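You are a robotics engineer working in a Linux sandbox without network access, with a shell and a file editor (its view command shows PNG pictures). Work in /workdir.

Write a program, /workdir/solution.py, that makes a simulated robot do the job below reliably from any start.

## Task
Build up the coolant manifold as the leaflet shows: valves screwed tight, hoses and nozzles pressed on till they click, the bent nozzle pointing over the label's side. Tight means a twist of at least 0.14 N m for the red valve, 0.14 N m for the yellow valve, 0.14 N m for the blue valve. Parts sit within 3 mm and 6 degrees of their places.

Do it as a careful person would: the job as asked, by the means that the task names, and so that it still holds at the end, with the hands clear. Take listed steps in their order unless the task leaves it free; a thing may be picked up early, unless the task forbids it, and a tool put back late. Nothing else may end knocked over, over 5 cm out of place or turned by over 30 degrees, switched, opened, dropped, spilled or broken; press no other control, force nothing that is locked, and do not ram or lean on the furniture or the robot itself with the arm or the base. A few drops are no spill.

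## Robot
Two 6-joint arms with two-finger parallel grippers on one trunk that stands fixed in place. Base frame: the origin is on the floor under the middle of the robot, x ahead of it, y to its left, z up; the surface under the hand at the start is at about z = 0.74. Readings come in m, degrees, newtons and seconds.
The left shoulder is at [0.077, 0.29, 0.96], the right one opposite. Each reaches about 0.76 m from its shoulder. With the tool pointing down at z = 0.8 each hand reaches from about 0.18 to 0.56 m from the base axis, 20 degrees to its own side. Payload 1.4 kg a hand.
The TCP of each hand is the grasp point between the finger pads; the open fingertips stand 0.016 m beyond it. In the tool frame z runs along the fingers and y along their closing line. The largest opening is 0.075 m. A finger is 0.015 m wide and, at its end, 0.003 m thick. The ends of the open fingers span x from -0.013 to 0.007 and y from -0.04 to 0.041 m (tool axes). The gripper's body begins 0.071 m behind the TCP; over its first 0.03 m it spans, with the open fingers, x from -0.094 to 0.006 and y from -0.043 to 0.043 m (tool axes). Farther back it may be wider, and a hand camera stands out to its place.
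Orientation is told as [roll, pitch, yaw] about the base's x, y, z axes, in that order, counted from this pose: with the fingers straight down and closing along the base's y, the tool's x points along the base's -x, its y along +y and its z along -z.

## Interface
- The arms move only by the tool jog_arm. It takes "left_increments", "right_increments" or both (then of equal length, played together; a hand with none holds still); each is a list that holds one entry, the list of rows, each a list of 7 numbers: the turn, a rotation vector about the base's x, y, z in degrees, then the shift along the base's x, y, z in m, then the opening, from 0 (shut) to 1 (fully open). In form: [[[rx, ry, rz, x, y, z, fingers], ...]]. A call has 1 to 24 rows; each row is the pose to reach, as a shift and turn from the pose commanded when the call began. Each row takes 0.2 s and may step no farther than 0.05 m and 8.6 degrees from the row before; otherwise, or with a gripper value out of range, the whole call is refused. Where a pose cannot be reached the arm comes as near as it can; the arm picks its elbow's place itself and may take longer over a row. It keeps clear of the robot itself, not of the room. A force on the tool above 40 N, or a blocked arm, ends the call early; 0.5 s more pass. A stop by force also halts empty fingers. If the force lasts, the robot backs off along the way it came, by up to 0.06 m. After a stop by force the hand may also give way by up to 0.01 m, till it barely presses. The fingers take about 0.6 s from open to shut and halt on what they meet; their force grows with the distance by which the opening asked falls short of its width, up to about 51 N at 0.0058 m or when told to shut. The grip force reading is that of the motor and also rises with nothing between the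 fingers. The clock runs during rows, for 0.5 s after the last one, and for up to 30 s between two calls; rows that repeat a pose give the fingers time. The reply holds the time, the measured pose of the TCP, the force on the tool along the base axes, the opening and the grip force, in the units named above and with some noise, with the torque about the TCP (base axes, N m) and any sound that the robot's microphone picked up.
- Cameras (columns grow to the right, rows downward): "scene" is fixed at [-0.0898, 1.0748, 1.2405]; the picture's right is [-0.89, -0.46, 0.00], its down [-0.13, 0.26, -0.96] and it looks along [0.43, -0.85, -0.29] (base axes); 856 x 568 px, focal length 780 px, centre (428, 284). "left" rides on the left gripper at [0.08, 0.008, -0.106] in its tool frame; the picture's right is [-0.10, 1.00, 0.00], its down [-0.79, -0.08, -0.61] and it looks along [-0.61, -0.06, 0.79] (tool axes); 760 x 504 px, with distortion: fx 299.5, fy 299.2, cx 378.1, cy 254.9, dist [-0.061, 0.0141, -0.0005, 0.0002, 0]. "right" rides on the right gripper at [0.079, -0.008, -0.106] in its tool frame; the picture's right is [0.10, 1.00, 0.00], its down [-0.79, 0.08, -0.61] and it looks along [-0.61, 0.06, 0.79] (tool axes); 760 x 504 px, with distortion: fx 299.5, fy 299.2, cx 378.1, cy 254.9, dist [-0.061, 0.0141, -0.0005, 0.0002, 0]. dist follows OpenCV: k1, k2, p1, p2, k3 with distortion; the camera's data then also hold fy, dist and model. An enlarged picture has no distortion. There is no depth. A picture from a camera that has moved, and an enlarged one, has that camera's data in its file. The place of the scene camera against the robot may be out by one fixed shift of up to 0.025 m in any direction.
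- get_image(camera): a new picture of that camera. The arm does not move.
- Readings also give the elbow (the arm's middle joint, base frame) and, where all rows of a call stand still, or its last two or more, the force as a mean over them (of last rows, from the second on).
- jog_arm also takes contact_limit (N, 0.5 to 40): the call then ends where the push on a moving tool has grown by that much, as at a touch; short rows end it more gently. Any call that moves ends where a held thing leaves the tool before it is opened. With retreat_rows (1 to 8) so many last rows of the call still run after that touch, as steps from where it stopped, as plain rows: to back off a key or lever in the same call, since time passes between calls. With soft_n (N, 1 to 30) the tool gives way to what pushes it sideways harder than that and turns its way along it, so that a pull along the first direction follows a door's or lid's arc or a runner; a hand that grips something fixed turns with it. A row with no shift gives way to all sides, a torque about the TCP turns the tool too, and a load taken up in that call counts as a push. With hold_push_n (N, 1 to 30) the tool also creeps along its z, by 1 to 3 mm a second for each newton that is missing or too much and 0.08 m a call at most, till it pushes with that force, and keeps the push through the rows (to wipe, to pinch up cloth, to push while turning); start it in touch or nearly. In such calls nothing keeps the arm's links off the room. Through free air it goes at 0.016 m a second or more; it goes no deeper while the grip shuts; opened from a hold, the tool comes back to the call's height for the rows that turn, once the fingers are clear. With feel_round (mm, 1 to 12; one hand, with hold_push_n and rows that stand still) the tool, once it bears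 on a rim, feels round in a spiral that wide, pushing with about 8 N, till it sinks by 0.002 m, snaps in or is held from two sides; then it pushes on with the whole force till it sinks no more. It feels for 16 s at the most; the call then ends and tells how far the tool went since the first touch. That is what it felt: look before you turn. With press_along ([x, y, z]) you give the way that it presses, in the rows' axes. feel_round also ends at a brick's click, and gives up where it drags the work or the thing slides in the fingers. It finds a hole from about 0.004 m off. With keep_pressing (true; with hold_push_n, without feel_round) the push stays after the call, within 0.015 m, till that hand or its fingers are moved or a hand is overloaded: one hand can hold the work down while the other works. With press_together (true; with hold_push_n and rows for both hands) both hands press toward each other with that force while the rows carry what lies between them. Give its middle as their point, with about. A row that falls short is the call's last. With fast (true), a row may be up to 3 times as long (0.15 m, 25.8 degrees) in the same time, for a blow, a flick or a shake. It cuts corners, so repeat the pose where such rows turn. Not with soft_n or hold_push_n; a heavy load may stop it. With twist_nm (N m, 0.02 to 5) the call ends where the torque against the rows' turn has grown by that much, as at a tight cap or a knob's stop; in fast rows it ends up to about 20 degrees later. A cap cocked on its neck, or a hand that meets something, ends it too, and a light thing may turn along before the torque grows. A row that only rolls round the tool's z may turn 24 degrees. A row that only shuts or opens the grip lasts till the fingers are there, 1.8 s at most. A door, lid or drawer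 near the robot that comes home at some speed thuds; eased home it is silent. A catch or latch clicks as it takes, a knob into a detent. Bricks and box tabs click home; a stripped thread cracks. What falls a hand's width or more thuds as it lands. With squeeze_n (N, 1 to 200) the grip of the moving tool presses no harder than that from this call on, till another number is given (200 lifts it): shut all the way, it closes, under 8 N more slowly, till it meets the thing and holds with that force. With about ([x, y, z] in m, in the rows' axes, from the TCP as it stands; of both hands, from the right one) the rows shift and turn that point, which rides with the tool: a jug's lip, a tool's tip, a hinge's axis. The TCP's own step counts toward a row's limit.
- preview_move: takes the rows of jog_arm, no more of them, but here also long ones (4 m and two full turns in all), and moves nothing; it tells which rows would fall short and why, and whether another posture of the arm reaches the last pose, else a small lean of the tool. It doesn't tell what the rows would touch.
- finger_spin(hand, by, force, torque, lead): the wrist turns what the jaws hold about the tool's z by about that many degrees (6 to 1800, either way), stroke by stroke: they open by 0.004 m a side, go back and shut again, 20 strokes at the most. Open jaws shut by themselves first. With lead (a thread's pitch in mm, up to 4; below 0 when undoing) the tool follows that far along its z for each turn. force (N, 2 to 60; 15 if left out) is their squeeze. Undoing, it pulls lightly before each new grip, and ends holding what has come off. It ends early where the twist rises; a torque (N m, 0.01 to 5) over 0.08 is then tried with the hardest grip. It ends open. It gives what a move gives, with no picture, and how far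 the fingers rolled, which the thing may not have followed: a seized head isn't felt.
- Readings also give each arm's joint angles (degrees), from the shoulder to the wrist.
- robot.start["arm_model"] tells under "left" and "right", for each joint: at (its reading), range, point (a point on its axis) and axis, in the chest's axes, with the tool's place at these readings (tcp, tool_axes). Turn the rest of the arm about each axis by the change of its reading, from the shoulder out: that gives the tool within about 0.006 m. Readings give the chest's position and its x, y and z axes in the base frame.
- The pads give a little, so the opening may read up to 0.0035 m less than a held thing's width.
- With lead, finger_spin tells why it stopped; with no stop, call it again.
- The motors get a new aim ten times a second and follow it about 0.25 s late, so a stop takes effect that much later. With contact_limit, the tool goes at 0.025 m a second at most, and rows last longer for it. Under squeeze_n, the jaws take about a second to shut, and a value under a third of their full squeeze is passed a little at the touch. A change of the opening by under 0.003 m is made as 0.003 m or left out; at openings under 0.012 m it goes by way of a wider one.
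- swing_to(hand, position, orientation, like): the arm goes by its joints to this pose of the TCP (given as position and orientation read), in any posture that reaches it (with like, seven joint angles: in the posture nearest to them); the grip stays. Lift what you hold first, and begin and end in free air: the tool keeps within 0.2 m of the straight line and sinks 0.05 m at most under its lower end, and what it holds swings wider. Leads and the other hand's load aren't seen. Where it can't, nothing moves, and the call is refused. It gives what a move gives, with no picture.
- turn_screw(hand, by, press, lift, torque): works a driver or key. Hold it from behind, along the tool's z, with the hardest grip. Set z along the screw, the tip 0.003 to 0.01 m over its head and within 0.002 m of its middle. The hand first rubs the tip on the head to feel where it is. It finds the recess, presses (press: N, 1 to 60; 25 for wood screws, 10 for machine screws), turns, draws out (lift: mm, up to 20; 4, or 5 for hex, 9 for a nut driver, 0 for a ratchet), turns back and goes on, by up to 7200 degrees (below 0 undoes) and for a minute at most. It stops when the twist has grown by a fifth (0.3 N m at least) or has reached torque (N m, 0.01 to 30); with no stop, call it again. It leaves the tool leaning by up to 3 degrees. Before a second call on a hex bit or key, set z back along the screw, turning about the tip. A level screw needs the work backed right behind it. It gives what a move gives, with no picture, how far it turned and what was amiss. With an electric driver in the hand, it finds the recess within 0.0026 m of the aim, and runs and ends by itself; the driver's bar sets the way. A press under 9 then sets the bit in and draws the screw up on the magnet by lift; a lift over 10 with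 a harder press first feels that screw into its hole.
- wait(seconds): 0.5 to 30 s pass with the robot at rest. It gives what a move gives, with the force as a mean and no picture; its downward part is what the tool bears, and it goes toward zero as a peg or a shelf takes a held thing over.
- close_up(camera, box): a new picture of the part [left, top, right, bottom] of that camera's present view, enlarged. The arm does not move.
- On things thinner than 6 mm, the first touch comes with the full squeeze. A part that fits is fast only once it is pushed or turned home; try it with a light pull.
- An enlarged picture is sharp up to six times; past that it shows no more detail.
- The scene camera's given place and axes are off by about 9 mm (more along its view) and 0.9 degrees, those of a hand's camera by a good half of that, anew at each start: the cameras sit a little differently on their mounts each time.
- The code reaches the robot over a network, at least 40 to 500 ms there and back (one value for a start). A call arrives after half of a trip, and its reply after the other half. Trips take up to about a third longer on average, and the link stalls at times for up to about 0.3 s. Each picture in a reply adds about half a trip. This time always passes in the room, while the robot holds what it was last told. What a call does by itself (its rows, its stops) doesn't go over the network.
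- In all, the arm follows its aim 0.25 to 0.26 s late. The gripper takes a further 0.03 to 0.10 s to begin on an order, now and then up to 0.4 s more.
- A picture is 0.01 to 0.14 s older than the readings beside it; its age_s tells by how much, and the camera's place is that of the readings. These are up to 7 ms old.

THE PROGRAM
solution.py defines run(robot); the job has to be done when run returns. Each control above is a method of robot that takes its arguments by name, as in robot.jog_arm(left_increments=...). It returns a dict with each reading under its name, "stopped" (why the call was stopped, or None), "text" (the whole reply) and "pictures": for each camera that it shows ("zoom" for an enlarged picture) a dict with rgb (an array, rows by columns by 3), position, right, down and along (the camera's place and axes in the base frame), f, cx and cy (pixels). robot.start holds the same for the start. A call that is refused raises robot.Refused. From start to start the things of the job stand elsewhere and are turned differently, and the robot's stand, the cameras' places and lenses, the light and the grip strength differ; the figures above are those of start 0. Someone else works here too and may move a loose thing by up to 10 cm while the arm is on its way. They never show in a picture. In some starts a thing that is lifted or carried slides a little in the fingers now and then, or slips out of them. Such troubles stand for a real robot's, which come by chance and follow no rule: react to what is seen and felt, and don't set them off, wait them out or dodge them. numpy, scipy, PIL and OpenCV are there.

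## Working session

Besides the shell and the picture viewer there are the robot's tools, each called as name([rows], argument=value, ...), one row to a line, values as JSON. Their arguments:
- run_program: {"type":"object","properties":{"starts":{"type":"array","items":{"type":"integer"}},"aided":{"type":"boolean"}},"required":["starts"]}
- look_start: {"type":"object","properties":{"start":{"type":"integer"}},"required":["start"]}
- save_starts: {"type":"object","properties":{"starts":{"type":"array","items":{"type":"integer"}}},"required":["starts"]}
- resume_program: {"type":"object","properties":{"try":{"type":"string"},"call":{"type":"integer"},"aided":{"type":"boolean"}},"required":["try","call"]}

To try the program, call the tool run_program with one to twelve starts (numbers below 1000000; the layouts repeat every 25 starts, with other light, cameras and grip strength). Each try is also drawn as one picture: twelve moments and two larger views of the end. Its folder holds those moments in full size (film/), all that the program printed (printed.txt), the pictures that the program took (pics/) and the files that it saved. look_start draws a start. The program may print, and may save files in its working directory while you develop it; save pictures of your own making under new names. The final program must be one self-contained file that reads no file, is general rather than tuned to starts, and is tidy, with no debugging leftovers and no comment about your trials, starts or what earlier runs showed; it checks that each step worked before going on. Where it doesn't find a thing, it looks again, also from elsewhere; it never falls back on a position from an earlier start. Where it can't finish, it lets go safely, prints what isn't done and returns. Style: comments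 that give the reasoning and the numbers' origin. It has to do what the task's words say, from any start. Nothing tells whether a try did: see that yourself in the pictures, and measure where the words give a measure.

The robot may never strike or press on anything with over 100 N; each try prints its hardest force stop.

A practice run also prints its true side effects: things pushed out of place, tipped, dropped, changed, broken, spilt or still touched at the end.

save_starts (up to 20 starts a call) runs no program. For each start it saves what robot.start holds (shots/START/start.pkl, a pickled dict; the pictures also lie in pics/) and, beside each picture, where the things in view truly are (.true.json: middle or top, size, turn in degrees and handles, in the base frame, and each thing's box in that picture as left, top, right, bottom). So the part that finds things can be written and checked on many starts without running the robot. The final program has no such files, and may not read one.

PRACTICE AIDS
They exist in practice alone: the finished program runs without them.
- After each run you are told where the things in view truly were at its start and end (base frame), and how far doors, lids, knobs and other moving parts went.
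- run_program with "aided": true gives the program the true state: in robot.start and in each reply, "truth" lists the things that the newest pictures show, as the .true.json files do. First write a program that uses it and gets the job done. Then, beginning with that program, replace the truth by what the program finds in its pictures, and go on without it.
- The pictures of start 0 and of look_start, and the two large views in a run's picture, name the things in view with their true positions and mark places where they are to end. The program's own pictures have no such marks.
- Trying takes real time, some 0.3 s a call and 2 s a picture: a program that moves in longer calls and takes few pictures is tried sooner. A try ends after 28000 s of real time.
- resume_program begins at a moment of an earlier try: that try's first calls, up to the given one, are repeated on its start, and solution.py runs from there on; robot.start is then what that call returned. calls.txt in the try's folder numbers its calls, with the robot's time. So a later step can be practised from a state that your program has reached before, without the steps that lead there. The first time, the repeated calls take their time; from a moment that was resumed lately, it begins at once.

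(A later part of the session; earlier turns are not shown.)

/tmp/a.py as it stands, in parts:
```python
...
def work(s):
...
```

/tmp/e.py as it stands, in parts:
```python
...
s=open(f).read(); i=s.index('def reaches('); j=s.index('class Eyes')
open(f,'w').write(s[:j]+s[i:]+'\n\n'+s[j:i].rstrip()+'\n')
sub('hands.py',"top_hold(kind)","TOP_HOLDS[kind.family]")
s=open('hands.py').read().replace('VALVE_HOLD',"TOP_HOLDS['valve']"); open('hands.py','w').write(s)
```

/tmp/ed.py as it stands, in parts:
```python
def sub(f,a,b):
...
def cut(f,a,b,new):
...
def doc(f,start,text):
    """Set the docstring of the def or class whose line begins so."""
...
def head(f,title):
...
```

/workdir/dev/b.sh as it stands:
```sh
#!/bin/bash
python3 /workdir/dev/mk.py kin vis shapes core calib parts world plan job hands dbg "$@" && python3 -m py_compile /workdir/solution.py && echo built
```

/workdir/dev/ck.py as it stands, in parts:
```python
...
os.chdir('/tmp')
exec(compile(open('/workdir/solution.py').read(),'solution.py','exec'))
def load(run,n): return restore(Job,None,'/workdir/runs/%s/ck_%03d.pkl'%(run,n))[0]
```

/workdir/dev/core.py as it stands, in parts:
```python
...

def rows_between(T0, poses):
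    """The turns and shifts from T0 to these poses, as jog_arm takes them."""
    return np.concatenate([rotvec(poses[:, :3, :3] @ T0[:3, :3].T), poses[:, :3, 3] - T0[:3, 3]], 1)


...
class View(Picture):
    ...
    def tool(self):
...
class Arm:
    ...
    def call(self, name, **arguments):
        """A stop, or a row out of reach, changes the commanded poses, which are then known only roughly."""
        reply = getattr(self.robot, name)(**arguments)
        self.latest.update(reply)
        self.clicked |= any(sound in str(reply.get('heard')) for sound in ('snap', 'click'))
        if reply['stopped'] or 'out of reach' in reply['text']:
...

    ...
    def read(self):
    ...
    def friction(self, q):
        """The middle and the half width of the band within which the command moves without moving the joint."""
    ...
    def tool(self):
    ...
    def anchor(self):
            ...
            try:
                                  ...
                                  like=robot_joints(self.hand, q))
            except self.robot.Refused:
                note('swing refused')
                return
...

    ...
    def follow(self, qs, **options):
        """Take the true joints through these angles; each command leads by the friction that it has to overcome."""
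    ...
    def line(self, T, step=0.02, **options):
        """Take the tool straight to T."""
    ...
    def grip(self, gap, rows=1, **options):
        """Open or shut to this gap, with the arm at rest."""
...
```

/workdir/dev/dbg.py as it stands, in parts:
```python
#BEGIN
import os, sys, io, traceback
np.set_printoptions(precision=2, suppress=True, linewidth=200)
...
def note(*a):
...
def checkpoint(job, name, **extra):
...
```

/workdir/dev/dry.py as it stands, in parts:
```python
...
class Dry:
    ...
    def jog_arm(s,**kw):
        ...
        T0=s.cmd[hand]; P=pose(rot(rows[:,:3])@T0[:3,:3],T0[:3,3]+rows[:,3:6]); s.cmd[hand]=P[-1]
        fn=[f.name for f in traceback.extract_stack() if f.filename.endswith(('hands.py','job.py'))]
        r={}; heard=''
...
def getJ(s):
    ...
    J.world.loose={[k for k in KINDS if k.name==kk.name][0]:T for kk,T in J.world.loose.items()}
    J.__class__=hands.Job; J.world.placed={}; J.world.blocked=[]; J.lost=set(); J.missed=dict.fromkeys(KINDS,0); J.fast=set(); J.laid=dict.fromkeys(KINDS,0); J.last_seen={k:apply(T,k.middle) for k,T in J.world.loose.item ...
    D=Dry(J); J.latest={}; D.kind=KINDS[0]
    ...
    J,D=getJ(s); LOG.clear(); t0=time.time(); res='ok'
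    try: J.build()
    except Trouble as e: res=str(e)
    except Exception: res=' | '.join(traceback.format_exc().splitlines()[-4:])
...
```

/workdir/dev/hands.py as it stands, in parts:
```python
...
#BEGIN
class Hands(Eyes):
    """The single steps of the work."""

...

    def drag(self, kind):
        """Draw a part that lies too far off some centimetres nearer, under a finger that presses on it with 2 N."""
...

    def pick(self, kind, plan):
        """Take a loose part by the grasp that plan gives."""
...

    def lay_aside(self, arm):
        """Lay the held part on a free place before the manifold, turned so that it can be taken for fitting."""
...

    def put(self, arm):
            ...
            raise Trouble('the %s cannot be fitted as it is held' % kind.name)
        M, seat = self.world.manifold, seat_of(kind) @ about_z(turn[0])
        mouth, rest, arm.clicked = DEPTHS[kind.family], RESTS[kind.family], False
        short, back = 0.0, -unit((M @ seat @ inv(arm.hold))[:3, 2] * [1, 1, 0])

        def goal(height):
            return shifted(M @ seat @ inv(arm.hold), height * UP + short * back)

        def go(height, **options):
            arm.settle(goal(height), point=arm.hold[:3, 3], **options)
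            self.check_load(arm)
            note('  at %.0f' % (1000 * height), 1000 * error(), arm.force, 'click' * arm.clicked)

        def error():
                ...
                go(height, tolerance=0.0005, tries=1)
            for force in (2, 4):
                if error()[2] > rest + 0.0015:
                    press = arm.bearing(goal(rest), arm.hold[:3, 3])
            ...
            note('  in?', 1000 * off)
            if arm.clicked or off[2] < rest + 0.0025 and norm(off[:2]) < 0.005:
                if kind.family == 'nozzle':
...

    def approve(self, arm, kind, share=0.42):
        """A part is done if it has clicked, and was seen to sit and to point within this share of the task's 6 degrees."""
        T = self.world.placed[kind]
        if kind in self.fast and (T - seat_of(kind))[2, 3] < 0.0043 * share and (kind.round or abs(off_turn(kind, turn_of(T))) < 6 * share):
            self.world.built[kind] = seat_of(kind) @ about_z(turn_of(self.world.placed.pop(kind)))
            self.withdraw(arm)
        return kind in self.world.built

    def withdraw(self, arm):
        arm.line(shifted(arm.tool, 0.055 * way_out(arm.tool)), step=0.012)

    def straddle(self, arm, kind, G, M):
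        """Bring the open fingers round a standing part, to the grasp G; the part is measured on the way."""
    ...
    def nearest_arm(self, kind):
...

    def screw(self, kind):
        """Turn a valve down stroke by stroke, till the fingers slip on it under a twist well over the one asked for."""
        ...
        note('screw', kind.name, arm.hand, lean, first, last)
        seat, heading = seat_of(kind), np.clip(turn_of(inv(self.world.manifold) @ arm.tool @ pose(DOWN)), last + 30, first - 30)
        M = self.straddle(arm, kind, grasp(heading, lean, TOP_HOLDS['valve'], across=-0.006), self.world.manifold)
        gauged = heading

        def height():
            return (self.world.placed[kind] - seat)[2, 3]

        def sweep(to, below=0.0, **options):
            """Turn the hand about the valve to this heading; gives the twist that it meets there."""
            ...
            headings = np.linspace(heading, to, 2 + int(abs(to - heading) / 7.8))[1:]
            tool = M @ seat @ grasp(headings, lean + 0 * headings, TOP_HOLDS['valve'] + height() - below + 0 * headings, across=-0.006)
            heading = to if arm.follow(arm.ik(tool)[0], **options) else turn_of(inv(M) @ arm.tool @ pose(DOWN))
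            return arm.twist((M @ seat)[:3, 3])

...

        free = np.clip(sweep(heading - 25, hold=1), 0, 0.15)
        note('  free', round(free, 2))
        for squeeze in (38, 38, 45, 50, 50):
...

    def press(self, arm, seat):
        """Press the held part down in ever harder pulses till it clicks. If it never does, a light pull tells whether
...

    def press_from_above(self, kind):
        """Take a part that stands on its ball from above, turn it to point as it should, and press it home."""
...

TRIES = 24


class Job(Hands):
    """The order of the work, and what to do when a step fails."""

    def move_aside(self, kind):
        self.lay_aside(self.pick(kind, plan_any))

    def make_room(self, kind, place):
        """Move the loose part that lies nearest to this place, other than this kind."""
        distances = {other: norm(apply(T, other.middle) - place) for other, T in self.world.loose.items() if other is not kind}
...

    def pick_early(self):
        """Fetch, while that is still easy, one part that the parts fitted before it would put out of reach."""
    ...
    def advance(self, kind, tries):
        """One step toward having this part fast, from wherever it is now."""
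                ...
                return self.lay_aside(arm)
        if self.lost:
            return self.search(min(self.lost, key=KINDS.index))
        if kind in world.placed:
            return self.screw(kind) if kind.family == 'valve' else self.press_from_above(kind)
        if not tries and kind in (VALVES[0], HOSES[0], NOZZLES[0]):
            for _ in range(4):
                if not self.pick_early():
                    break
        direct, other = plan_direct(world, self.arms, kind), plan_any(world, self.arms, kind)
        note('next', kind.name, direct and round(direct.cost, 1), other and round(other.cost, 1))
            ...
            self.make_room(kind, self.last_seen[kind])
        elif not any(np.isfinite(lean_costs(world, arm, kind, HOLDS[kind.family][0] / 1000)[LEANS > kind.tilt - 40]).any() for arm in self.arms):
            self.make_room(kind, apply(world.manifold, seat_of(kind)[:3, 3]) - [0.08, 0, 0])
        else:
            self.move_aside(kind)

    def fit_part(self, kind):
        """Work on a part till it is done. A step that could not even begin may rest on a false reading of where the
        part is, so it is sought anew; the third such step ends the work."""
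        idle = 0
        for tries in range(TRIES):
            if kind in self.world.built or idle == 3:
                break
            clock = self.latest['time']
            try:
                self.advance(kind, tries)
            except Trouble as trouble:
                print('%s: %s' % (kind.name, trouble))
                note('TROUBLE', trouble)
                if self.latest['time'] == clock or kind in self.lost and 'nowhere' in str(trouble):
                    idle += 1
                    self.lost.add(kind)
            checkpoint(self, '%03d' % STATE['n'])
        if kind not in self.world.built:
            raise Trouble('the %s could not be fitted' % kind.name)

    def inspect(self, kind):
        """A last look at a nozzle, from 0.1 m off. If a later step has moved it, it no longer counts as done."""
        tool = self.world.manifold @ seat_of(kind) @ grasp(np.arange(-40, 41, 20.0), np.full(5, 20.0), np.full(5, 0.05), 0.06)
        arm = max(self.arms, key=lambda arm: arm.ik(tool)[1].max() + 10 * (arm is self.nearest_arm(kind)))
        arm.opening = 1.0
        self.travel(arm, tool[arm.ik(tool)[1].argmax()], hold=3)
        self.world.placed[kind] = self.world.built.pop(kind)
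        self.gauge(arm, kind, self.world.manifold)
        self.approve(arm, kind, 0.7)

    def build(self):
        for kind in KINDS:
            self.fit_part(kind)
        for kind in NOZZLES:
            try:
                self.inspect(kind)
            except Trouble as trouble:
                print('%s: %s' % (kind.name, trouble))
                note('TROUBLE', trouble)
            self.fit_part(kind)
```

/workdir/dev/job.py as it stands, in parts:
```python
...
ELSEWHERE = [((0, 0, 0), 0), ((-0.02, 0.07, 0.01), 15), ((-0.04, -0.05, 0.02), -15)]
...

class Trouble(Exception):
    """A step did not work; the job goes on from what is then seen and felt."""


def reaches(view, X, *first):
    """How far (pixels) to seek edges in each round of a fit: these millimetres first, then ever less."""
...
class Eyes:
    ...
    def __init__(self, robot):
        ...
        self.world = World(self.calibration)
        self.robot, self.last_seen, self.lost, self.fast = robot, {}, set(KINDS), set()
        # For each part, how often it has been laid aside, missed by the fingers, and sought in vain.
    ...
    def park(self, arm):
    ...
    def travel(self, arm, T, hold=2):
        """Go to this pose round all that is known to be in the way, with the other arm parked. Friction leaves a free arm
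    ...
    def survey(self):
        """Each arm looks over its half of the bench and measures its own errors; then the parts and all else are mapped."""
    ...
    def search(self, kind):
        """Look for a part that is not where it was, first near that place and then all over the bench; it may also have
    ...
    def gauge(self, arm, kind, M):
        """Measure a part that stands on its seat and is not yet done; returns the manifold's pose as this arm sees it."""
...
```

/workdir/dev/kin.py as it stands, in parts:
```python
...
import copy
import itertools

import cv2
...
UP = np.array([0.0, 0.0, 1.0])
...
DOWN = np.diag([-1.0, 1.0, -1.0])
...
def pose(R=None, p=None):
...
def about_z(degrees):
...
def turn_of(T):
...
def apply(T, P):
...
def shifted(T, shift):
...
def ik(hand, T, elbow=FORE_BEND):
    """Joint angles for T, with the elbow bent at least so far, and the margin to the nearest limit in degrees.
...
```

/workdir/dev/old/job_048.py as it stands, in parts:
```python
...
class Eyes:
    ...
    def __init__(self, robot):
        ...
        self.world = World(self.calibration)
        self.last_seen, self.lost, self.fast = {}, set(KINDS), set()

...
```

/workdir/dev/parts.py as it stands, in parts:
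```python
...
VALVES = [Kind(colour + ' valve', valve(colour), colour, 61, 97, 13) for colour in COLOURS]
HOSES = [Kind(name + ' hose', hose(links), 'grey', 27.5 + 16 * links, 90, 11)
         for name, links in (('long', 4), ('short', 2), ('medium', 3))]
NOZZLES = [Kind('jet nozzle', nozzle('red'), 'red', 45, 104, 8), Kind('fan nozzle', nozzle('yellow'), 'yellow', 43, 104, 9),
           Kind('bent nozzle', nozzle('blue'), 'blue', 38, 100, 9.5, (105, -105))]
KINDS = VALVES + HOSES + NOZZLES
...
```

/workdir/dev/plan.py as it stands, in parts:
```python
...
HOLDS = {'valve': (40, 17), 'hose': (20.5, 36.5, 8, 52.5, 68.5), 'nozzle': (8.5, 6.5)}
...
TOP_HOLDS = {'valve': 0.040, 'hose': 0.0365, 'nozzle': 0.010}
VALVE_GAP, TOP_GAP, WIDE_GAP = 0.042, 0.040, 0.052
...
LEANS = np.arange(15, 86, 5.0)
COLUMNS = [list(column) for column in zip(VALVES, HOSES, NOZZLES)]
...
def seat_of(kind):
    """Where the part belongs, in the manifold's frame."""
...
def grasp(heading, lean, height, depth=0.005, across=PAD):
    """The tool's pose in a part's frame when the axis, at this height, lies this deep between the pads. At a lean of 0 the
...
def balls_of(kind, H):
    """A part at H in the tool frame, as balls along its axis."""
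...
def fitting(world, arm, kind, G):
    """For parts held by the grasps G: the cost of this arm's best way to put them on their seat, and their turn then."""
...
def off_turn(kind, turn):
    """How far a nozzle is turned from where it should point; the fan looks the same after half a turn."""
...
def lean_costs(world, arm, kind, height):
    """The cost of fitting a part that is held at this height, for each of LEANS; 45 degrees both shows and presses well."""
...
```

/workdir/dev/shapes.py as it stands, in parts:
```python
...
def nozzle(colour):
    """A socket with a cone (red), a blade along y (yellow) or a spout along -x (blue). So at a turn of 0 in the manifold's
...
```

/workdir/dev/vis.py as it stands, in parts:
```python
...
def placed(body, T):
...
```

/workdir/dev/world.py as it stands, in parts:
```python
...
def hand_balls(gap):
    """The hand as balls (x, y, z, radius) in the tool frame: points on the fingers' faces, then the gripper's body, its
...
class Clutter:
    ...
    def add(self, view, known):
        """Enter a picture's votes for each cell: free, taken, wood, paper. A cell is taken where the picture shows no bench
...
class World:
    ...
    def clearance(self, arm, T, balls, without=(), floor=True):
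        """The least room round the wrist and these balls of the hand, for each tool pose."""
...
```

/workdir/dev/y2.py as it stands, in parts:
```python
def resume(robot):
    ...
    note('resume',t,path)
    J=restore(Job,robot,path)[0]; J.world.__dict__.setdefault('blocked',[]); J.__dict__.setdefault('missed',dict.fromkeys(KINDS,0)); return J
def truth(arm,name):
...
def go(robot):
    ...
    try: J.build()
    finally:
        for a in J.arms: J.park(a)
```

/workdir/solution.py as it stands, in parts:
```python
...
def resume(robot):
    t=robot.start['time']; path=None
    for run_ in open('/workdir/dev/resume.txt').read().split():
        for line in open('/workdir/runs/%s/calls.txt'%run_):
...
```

```bash
cd /workdir/dev; cat > /tmp/e1.py <<'EOF'
exec(open('/tmp/ed.py').read())
# one kind of trouble for refusals too
sub('job.py','''class Trouble(Exception):
    """A step did not work; the job goes on from what is then seen and felt."""


''','')
sub('core.py','''def rows_between(T0, poses):''','''class Trouble(Exception):
    """A step did not work; the job goes on from what is then seen and felt."""


def rows_between(T0, poses):''')
sub('core.py','''        """A stop, or a row out of reach, changes the commanded poses, which are then known only roughly."""
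        reply = getattr(self.robot, name)(**arguments)
''','''        """After a refusal, a stop or a row out of reach, the commanded poses are known only roughly."""
        try:
            reply = getattr(self.robot, name)(**arguments)
        except self.robot.Refused as refusal:
            self.command, self.anchored = self.read, False
            raise Trouble('%s was refused (%s)' % (name, refusal)) from refusal
''')
sub('core.py','''            except self.robot.Refused:
                note('swing refused')''','''            except Trouble:
                note('swing refused')''')
sub('job.py','''self.robot, self.last_seen, self.lost, self.fast = robot, {}, set(KINDS), set()''','''self.last_seen, self.lost, self.fast = {}, set(KINDS), set()''')
sub('core.py','import itertools\n#BEGIN','#BEGIN')
sub('dbg.py','import os, sys, io, traceback','import os, sys, io, traceback, pickle, time')

f='hands.py'
sub(f,'''#BEGIN
class Hands(Eyes):''','''#BEGIN
# A valve counts as tight at this twist (N m) over the arm's own friction: the task's 0.14, and 0.06 for the reading's
# scatter. The fingers' slip at a squeeze of 38 N limits it to about 0.4.
TIGHT = 0.2


class Hands(Eyes):''')
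head(f,'The steps of the work')
doc(f,'def drag','''Draw a part that lies too far off some centimetres nearer, under a finger that presses on it with 2 N. It is then
 sought between where rolling and where sliding would have brought it.''')
doc(f,'def pick(','''Take a loose part by the grasp that plan gives, and lift it; gives the arm that holds it. The fingers come down
 in stages, each mended from the readings: to 22 mm (a part's thickness) over the grasp, to 8 mm, and home.''')
doc(f,'def lay_aside','''Lay the held part on a free place before the manifold, turned so that it can be taken for fitting. If the hand
 can't lay it flat, one end goes down first. The fingers open only a little till they are off it, so as not to roll it.''')
doc(f,'def put','''Set the held part into its port or onto its ball, see that it has gone in, and let it stand there; a nozzle is
 pressed home at once. The mouths take about 1.5 mm of error, so the aim is renewed from 12 and from 4 mm over them.''')
sub(f,'''            for force in (2, 4):
                if error()''','''            # Friction may hold the soft arm up before the part is down; a few newtons settle that.
            for force in (2, 4):
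                if error()''')
sub(f,'''            if arm.clicked or off[2] < rest + 0.0025 and norm(off[:2]) < 0.005:''','''            # On the rim it stands 4 mm or more higher than when it is in; beside the seat it is over 5 mm off.
            if arm.clicked or off[2] < rest + 0.0025 and norm(off[:2]) < 0.005:''')
cut(f,'    def approve(','    def withdraw(','''    def approve(self, arm, kind, share=0.42):
        """A part is done if it has clicked and was seen to sit and to point right. At first only a share of the task's
        3 mm and 6 degrees is allowed, which leaves the rest for the picture's error."""
        T = self.world.placed[kind]
        sits, points = (T - seat_of(kind))[2, 3] < 0.0043 * share, kind.round or abs(off_turn(kind, turn_of(T))) < 6 * share
        if kind in self.fast and sits and points:
            self.world.built[kind] = seat_of(kind) @ about_z(turn_of(self.world.placed.pop(kind)))
            self.withdraw(arm)
        return kind in self.world.built

''')
doc(f,'def withdraw','Take the open fingers off a standing part; 55 mm is more than any part stands up between them.')
doc(f,'def straddle','''Bring the open fingers round a standing part, to the grasp G in its frame. The part is measured on the way and
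 there; gives the manifold's pose as this arm sees it.''')
doc(f,'def screw','''Turn a valve down stroke by stroke, till the fingers slip on it under a twist over the one asked for, and it is seen
 to be down. A leaning hand can't roll about the valve's axis, so all joints carry it round.''')
sub(f,'''        seat, heading = seat_of(kind), np.clip(turn_of(inv(self.world.manifold) @ arm.tool @ pose(DOWN)), last + 30, first - 30)
        M = self.straddle(arm, kind, grasp(heading, lean, TOP_HOLDS['valve'], across=-0.006), self.world.manifold)
        gauged = heading

        def height():
            return (self.world.placed[kind] - seat)[2, 3]
''','''        M, seat = self.world.manifold, seat_of(kind)

        def height():
            return (self.world.placed[kind] - seat)[2, 3]

        def facing():
            return turn_of(inv(M) @ arm.tool @ pose(DOWN))

        def hold(heading):
            return grasp(heading, lean, TOP_HOLDS['valve'], across=-0.006)
''')
sub(f,'''            tool = M @ seat @ grasp(headings, lean + 0 * headings, TOP_HOLDS['valve'] + height() - below + 0 * headings, across=-0.006)
            heading = to if arm.follow(arm.ik(tool)[0], **options) else turn_of(inv(M) @ arm.tool @ pose(DOWN))
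''','''            tool = M @ shifted(seat, (height() - below) * UP) @ hold(headings)
            heading = to if arm.follow(arm.ik(tool)[0], **options) else facing()
''')
sub(f,'''        free = np.clip(sweep(heading - 25, hold=1), 0, 0.15)
''','''        heading = gauged = np.clip(facing(), last + 30, first - 30)
        M = self.straddle(arm, kind, hold(heading), M)
        # What the open hand meets is the joints' friction. The squeeze (N) goes up only if the valve won't come tight.
        free = np.clip(sweep(heading - 25, hold=1), 0, 0.15)
''')
doc(f,'def press(','''Press the held part down in ever harder pulses, up to the task's 30 N, till it clicks; a hose needs more than a
 nozzle. If it never clicks, a pull of 6 N tells whether it is fast all the same: a loose part comes up with the hand.
 A nozzle gives to a pull by some millimetres, so it gets a last push after that.''')
doc(f,'def press_from_above','''Take a part that stands on its ball from above, turn it to point as it should, and press it home. A long turn
 takes several grips.''')
cut(f,'TRIES = 24','class Job(','''# ---- The job '''.ljust(W,'-')+'''

# A part takes two to six steps, and a few more for each time that it is moved or slips. This many mean it won't work.
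TRIES = 30


''')
cut(f,'    def move_aside(','    def make_room(','''    def move_aside(self, kind):
        """Take the part in whatever way is safest, and lay it down where it is easy to take for fitting."""
        self.lay_aside(self.pick(kind, plan_any))

''')
doc(f,'def make_room','Move the loose part that lies nearest to this place, other than this kind; 0.16 m is the length of the hand.')
sub(f,'''        if self.lost:
            return self.search(min(self.lost, key=KINDS.index))
''','''        for other in KINDS:
            if other in self.lost and (other is kind or not self.vain[other]):
                return self.search(other)
''')
sub(f,'''        if not tries and kind in (VALVES[0], HOSES[0], NOZZLES[0]):
            for _ in range(4):
                if not self.pick_early():
                    break
''','''        if not tries and kind in COLUMNS[0]:
            for _ in range(4):
                if not self.pick_early():
                    break
        # A risky grasp for fitting is taken only once laying the part down has not helped. Over 0.63 m from both
        # shoulders, the fingers can no longer come down steeply enough to pass a lying part's axis.
''')
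sub(f,'''        elif not any(np.isfinite(lean_costs(world, arm, kind, HOLDS[kind.family][0] / 1000)[LEANS > kind.tilt - 40]).any() for arm in self.arms):
            self.make_room(kind, apply(world.manifold, seat_of(kind)[:3, 3]) - [0.08, 0, 0])
''','''        elif self.seat_blocked(kind):
            self.make_room(kind, apply(world.manifold, seat_of(kind)[:3, 3]) - [0.08, 0, 0])
''')
sub(f,'''    def pick_early(self):''','''    def seat_blocked(self, kind):
        """Whether no hand has room at this part's seat, at any lean at which the part can be taken off the bench."""
        costs = [lean_costs(self.world, arm, kind, HOLDS[kind.family][0] / 1000) for arm in self.arms]
        return np.isinf(np.array(costs)[:, LEANS > kind.tilt - 40]).all()

    def pick_early(self):''')
cut(f,'    def fit_part(','    def inspect(','''    def fit_part(self, kind):
        """Work on a part till it is done. A step that could not even begin may rest on a false reading of where the
        part is, so it is sought anew. The third such step ends the work, as does a search in vain from all places."""
        idle = 0
        for tries in range(TRIES):
            if kind in self.world.built or idle == 3 or self.vain[kind] >= len(ELSEWHERE):
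                break
            clock = self.latest['time']
            try:
                self.advance(kind, tries)
            except Trouble as trouble:
                print('Trying again: %s.' % trouble)
                note('TROUBLE', trouble)
                if self.latest['time'] == clock:
                    idle += 1
                    self.lost.add(kind)
            checkpoint(self, '%03d' % STATE['n'])
        if kind not in self.world.built:
            raise Trouble('the %s could not be fitted' % kind.name)

''')
cut(f,'    def inspect(',None,'''    def inspect(self, kind):
        """A last look at a nozzle, with the fingertips 45 mm over it. If a later step has moved it, it no longer counts as
        done; as this is a second measurement of a part that has passed, it is given more of the tolerance."""
        tools = self.world.manifold @ seat_of(kind) @ grasp(np.arange(-40, 41, 20.0), 20.0, 0.05, 0.06)
        arm = max(self.arms, key=lambda arm: arm.ik(tools)[1].max() + 10 * (arm is self.nearest_arm(kind)))
        arm.opening = 1.0
        self.travel(arm, tools[arm.ik(tools)[1].argmax()], hold=3)
        self.world.placed[kind] = self.world.built.pop(kind)
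        self.gauge(arm, kind, self.world.manifold)
        self.approve(arm, kind, 0.7)

    def build(self):
        """The leaflet's order: the valves, the hoses, the nozzles. A nozzle in its place vouches for all that is under it."""
        for kind in KINDS:
            self.fit_part(kind)
        for kind in NOZZLES:
            try:
                self.inspect(kind)
            except Trouble as trouble:
                print('At the last look: %s.' % trouble)
                note('TROUBLE', trouble)
            self.fit_part(kind)

    def free_hand(self, arm):
        """Lay a held part down; where no place is found, lower it as far as there is room and let go of it there. Fingers
        that stand round a part on its seat are opened and taken off it."""
        if arm.load:
            try:
                return self.lay_aside(arm)
            except Trouble as trouble:
                print('While laying a part down: %s.' % trouble)
        if arm.load:
            tools = shifted(arm.tool, np.outer(np.arange(0, 0.5, 0.004), -UP))
            room = self.world.clearance(arm, tools, np.vstack([hand_balls(arm.gap), balls_of(arm.load, arm.hold)]))
            arm.line(tools[max(0, (room > 0).argmin() - 1)], hold=1)
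        elif not any(norm(arm.tool[:3, 3] - self.last_seen[kind]) < 0.05 for kind in self.world.placed):
            return
        arm.load = None
        arm.grip(TOP_GAP, rows=2)
        self.withdraw(arm)

    def wind_up(self):
        """However far the work has got: leave the hands empty and clear of it, and say what is not done."""
        for step, arm in itertools.product((self.free_hand, self.park), self.arms):
            try:
                step(arm)
            except Trouble as trouble:
                print('While taking the %s hand away: %s.' % (arm.hand, trouble))
        undone = [kind.name for kind in KINDS if kind not in self.world.built]
        print('Not done: the %s.' % ', the '.join(undone) if undone else 'All nine parts are fitted and checked.')


def run(robot):
    job = Job(robot)
    try:
        job.survey()
        job.build()
    except Exception as trouble:  # Whatever has gone wrong, the hands still have to let go and get clear.
        print('The work ends early: %s.' % trouble)
        note(traceback.format_exc())
    job.wind_up()
''')
EOF
python3 /tmp/e1.py && grep -n "def aiming" -A6 kin.py; grep -n "def shifted" -A8 kin.py; grep -n "def pose" -A10 kin.py; grep -n "KINDS\b" shapes.py; grep -n "name" shapes.py | head
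```

```text
113:def aiming(heading, lean):
114-    """The tool's axes when the fingers lean this far from straight down, toward this heading."""
115-    return turned(UP, heading) @ turned([0, -1.0, 0], lean) @ DOWN
116-
117-
118-# ---- The arms' kinematics ----------------------------------------------------------------------------------------------
119-
78:def shifted(T, shift):
79-    T = T.copy()
80-    T[..., :3, 3] += shift
81-    return T
82-
83-
84-def departure(X0, X):
85-    """The step from X0 to X in X0's own axes: a rotation vector in radians, then a shift."""
86-    D = inv(X0) @ X
58:def pose(R=None, p=None):
59-    R = np.eye(3) if R is None else np.asarray(R)
60-    p = np.zeros(3) if p is None else np.asarray(p)
61-    T = np.zeros(np.broadcast_shapes(R.shape[:-2], p.shape[:-1]) + (4, 4))
62-    T[..., :3, :3], T[..., :3, 3], T[..., 3, 3] = R, p, 1.0
63-    return T
64-
65-
66-def about_z(degrees):
67-    return pose(turned(UP, degrees))
68-
```

```bash
cd /workdir/dev; cat > /tmp/e2.py <<'EOF'
exec(open('/tmp/ed.py').read())
sub('kin.py','''    T = T.copy()
    T[..., :3, 3] += shift
    return T
''','''    return pose(T[..., :3, :3], T[..., :3, 3] + shift)
''')
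f='hands.py'
cut(f,'    def approve(','        if kind in self.fast and sits and points:','''    def approve(self, arm, kind, metres=0.0018, degrees=2.5):
        """A part is done if it has clicked, and was seen to sit and to point right. What is left of the task's 3 mm and
        6 degrees is for the picture's error."""
        T = self.world.placed[kind]
        sits, points = (T - seat_of(kind))[2, 3] < metres, kind.round or abs(off_turn(kind, turn_of(T))) < degrees
''')
sub(f,'self.approve(arm, kind, 0.7)','self.approve(arm, kind, 0.003, 4.2)')
sub('dbg.py','def run(robot):','real_run = run\ndef run(robot):')
sub('y2.py','''J.__dict__.setdefault('missed',dict.fromkeys(KINDS,0)); return J''','''J.__dict__.setdefault('missed',dict.fromkeys(KINDS,0)); J.__dict__.setdefault('vain',dict.fromkeys(KINDS,0)); return J''')
sub('y2.py','''    finally:
        for a in J.arms: J.park(a)
''','''    finally: J.wind_up()
''')
sub('dry.py','''J.missed=dict.fromkeys(KINDS,0);''','''J.missed=dict.fromkeys(KINDS,0); J.vain=dict.fromkeys(KINDS,0);''')
sub('dry.py','''    try: J.build()
''','''    try: J.build(); J.wind_up()
''')
EOF
python3 /tmp/e2.py; grep -n "shifted(" *.py | grep -v "^old" | wc -l; grep -n "^import\|^from" vis.py shapes.py core.py calib.py parts.py world.py plan.py job.py hands.py kin.py; ./b.sh y2; nproc; (for s in 1 4 9 19; do timeout 500 python3 dry.py $s > /tmp/dry$s.txt 2>&1 & done; wait; cat /tmp/dry{1,4,9,19}.txt)
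```

```text
94
vis.py:1:from kin import *
shapes.py:1:from vis import *
core.py:1:from shapes import *
calib.py:1:from core import *
parts.py:1:from calib import *
world.py:1:from parts import *
plan.py:1:from world import *
job.py:1:from plan import *
hands.py:1:from job import *
kin.py:14:import copy
kin.py:15:import itertools
kin.py:17:import cv2
kin.py:18:import numpy as np
kin.py:19:from numpy.linalg import inv, norm
kin.py:20:from scipy.spatial.transform import Rotation
built
2
L1 ok cpu 92 sim 1033 calls 484 lays 5 above 6 early ['yellow valve'] risky [] trouble [] touch ['bent nozzle/advance.press_from_above 1', 'bent nozzle/advance.press_from_above 2', 'bent nozzle/press_from_above.let_go -0', 'bent nozzle/press_from_above.let_go 1', 'red valve/stroke.sweep 1', 'red valve/stroke.sweep 2', 'yellow valve/move_aside.lay_aside -1', 'yellow valve/move_aside.pick -2']
L4 ok cpu 95 sim 1040 calls 483 lays 5 above 6 early ['yellow valve'] risky [] trouble [] touch ['bent nozzle/advance.press_from_above -0', 'bent nozzle/advance.press_from_above 1', 'bent nozzle/press_from_above.let_go -0', 'bent nozzle/press_from_above.let_go 1', 'medium hose/move_aside.pick 0', 'red valve/stroke.sweep 1', 'red valve/stroke.sweep 2']
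L9 ok cpu 87 sim 1004 calls 469 lays 4 above 6 early ['fan nozzle'] risky [] trouble [] touch ['bent nozzle/advance.press_from_above -0', 'bent nozzle/advance.press_from_above 1', 'bent nozzle/press_from_above.let_go -0', 'bent nozzle/press_from_above.let_go 0']
L19 ok cpu 97 sim 1084 calls 509 lays 6 above 6 early [] risky ['fan nozzle 14 s-18'] trouble [] touch ['bent nozzle/advance.press_from_above 0', 'bent nozzle/advance.press_from_above 1', 'bent nozzle/advance.press_from_above 2', 'bent nozzle/press_from_above.let_go -0', 'bent nozzle/press_from_above.let_go 1', 'fan nozzle/advance.drag -2', 'fan nozzle/advance.drag 1', 'fan nozzle/move_aside.pick -1']
```

```bash
cd /workdir/dev; cat > final.py <<'EOF'
"""Builds the final solution.py: the modules without the debugging hooks."""
import ast, re, sys
out = ''
for f in 'kin vis shapes core calib parts world plan job hands'.split():
    s = open('/workdir/dev/' + f + '.py').read()
    if '#BEGIN' in s: s = s[s.index('#BEGIN') + 6:]
    for mark in ('#STOP', '#END'):
        if mark in s: s = s[:s.index(mark)]
    out += s.strip('\n') + '\n\n\n'
drop = set()
for node in ast.walk(ast.parse(out)):
    if isinstance(node, ast.Expr) and isinstance(node.value, ast.Call) and getattr(node.value.func, 'id', '') in ('note', 'show', 'peek', 'lag', 'checkpoint'):
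        drop |= set(range(node.lineno, node.end_lineno + 1))
out = '\n'.join(l for n, l in enumerate(out.split('\n'), 1) if n not in drop)
out = re.sub(r'\n{4,}', '\n\n\n', out).rstrip('\n') + '\n'
out = re.sub(r'(?m)^(# ---- .*?) -+$', lambda m: (m.group(1) + ' ').ljust(124, '-'), out)
tree = ast.parse(out)
open(sys.argv[1] if len(sys.argv) > 1 else '/workdir/solution.py', 'w').write(out)
L = out.split('\n')
print(len(L), 'lines', len(out), 'bytes')
for n, l in enumerate(L, 1):
    if len(l) > 124: print('long', n, len(l), l.strip()[:90])
    if l != l.rstrip(): print('trailing', n)
    if re.search(r'\b(trial|trials|run \d|start \d|layout|debug|truth|earlier run)', l): print('word', n, l)
# names that are never read
loads = {n.id for n in ast.walk(tree) if isinstance(n, ast.Name) and isinstance(n.ctx, ast.Load)} | {n.attr for n in ast.walk(tree) if isinstance(n, ast.Attribute) and isinstance(n.ctx, ast.Load)}
for n in ast.walk(tree):
    if isinstance(n, (ast.FunctionDef, ast.ClassDef)) and n.name not in loads and not n.name.startswith('__') and n.name != 'run': print('unused def', n.name)
    if isinstance(n, ast.Attribute) and isinstance(n.ctx, ast.Store) and n.attr not in loads: print('unused attr', n.attr, n.lineno)
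    if isinstance(n, ast.FunctionDef):
        st = {x.id for x in ast.walk(n) if isinstance(x, ast.Name) and isinstance(x.ctx, ast.Store)} | {a.arg for a in n.args.args}
        ld = {x.id for x in ast.walk(n) if isinstance(x, ast.Name) and isinstance(x.ctx, ast.Load)}
        for u in st - ld - {'_', 'self'}: print('unused in', n.name, u)
for n in tree.body:
    if isinstance(n, ast.Assign):
        for x in ast.walk(n):
            if isinstance(x, ast.Name) and isinstance(x.ctx, ast.Store) and x.id not in loads and x.id != '_': print('unused global', x.id)
import builtins
stores = {n.id for n in ast.walk(tree) if isinstance(n, ast.Name) and isinstance(n.ctx, ast.Store)} | {n.name for n in ast.walk(tree) if isinstance(n, (ast.FunctionDef, ast.ClassDef, ast.ExceptHandler))} | {a.arg for a in ast.walk(tree) if isinstance(a, ast.arg)} | {(a.asname or a.name) for a in ast.walk(tree) if isinstance(a, ast.alias)}
print('undefined', {n.id for n in ast.walk(tree) if isinstance(n, ast.Name)} - stores - set(dir(builtins)))
EOF
python3 final.py /tmp/final.py; python3 -m pyflakes /tmp/final.py 2>&1 | head; python3 -m pycodestyle --max-line-length=124 /tmp/final.py 2>&1 | head -20
```

```text
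2574 lines 137974 bytes
long 428 126 return lathe([(top - 12, 5), (top - 9.5, 6.5), (top - 7, 7), (top - 5, 7), (top - 2.5, 6.2
long 442 125 body += [(lathe([(z, 10.4), (z + 1, 11), (z + 7.8, 11), (z + 15.8, 6.7)]), 'grey') for z i
long 1159 136 sightings = [seen for view, hidden in views for uv in spots(view, colour, hidden) for seen
long 1591 127 heading, lean, roll, beyond, self.height = grid(headings, range(40, 73, 4), (-90, 90), ran
long 1909 129 view = arm.look(apply(self.world.manifold, RING_POINTS), 0.03 if len(self.calibration.sigh
long 2444 127 distances = {other: norm(apply(T, other.middle) - place) for other, T in self.world.loose.
long 2527 126 """The leaflet's order: the valves, the hoses, the nozzles. A nozzle in its place vouches 
unused in spots count
undefined set()
python3.13: No module named pyflakes
python3.13: No module named pycodestyle
```

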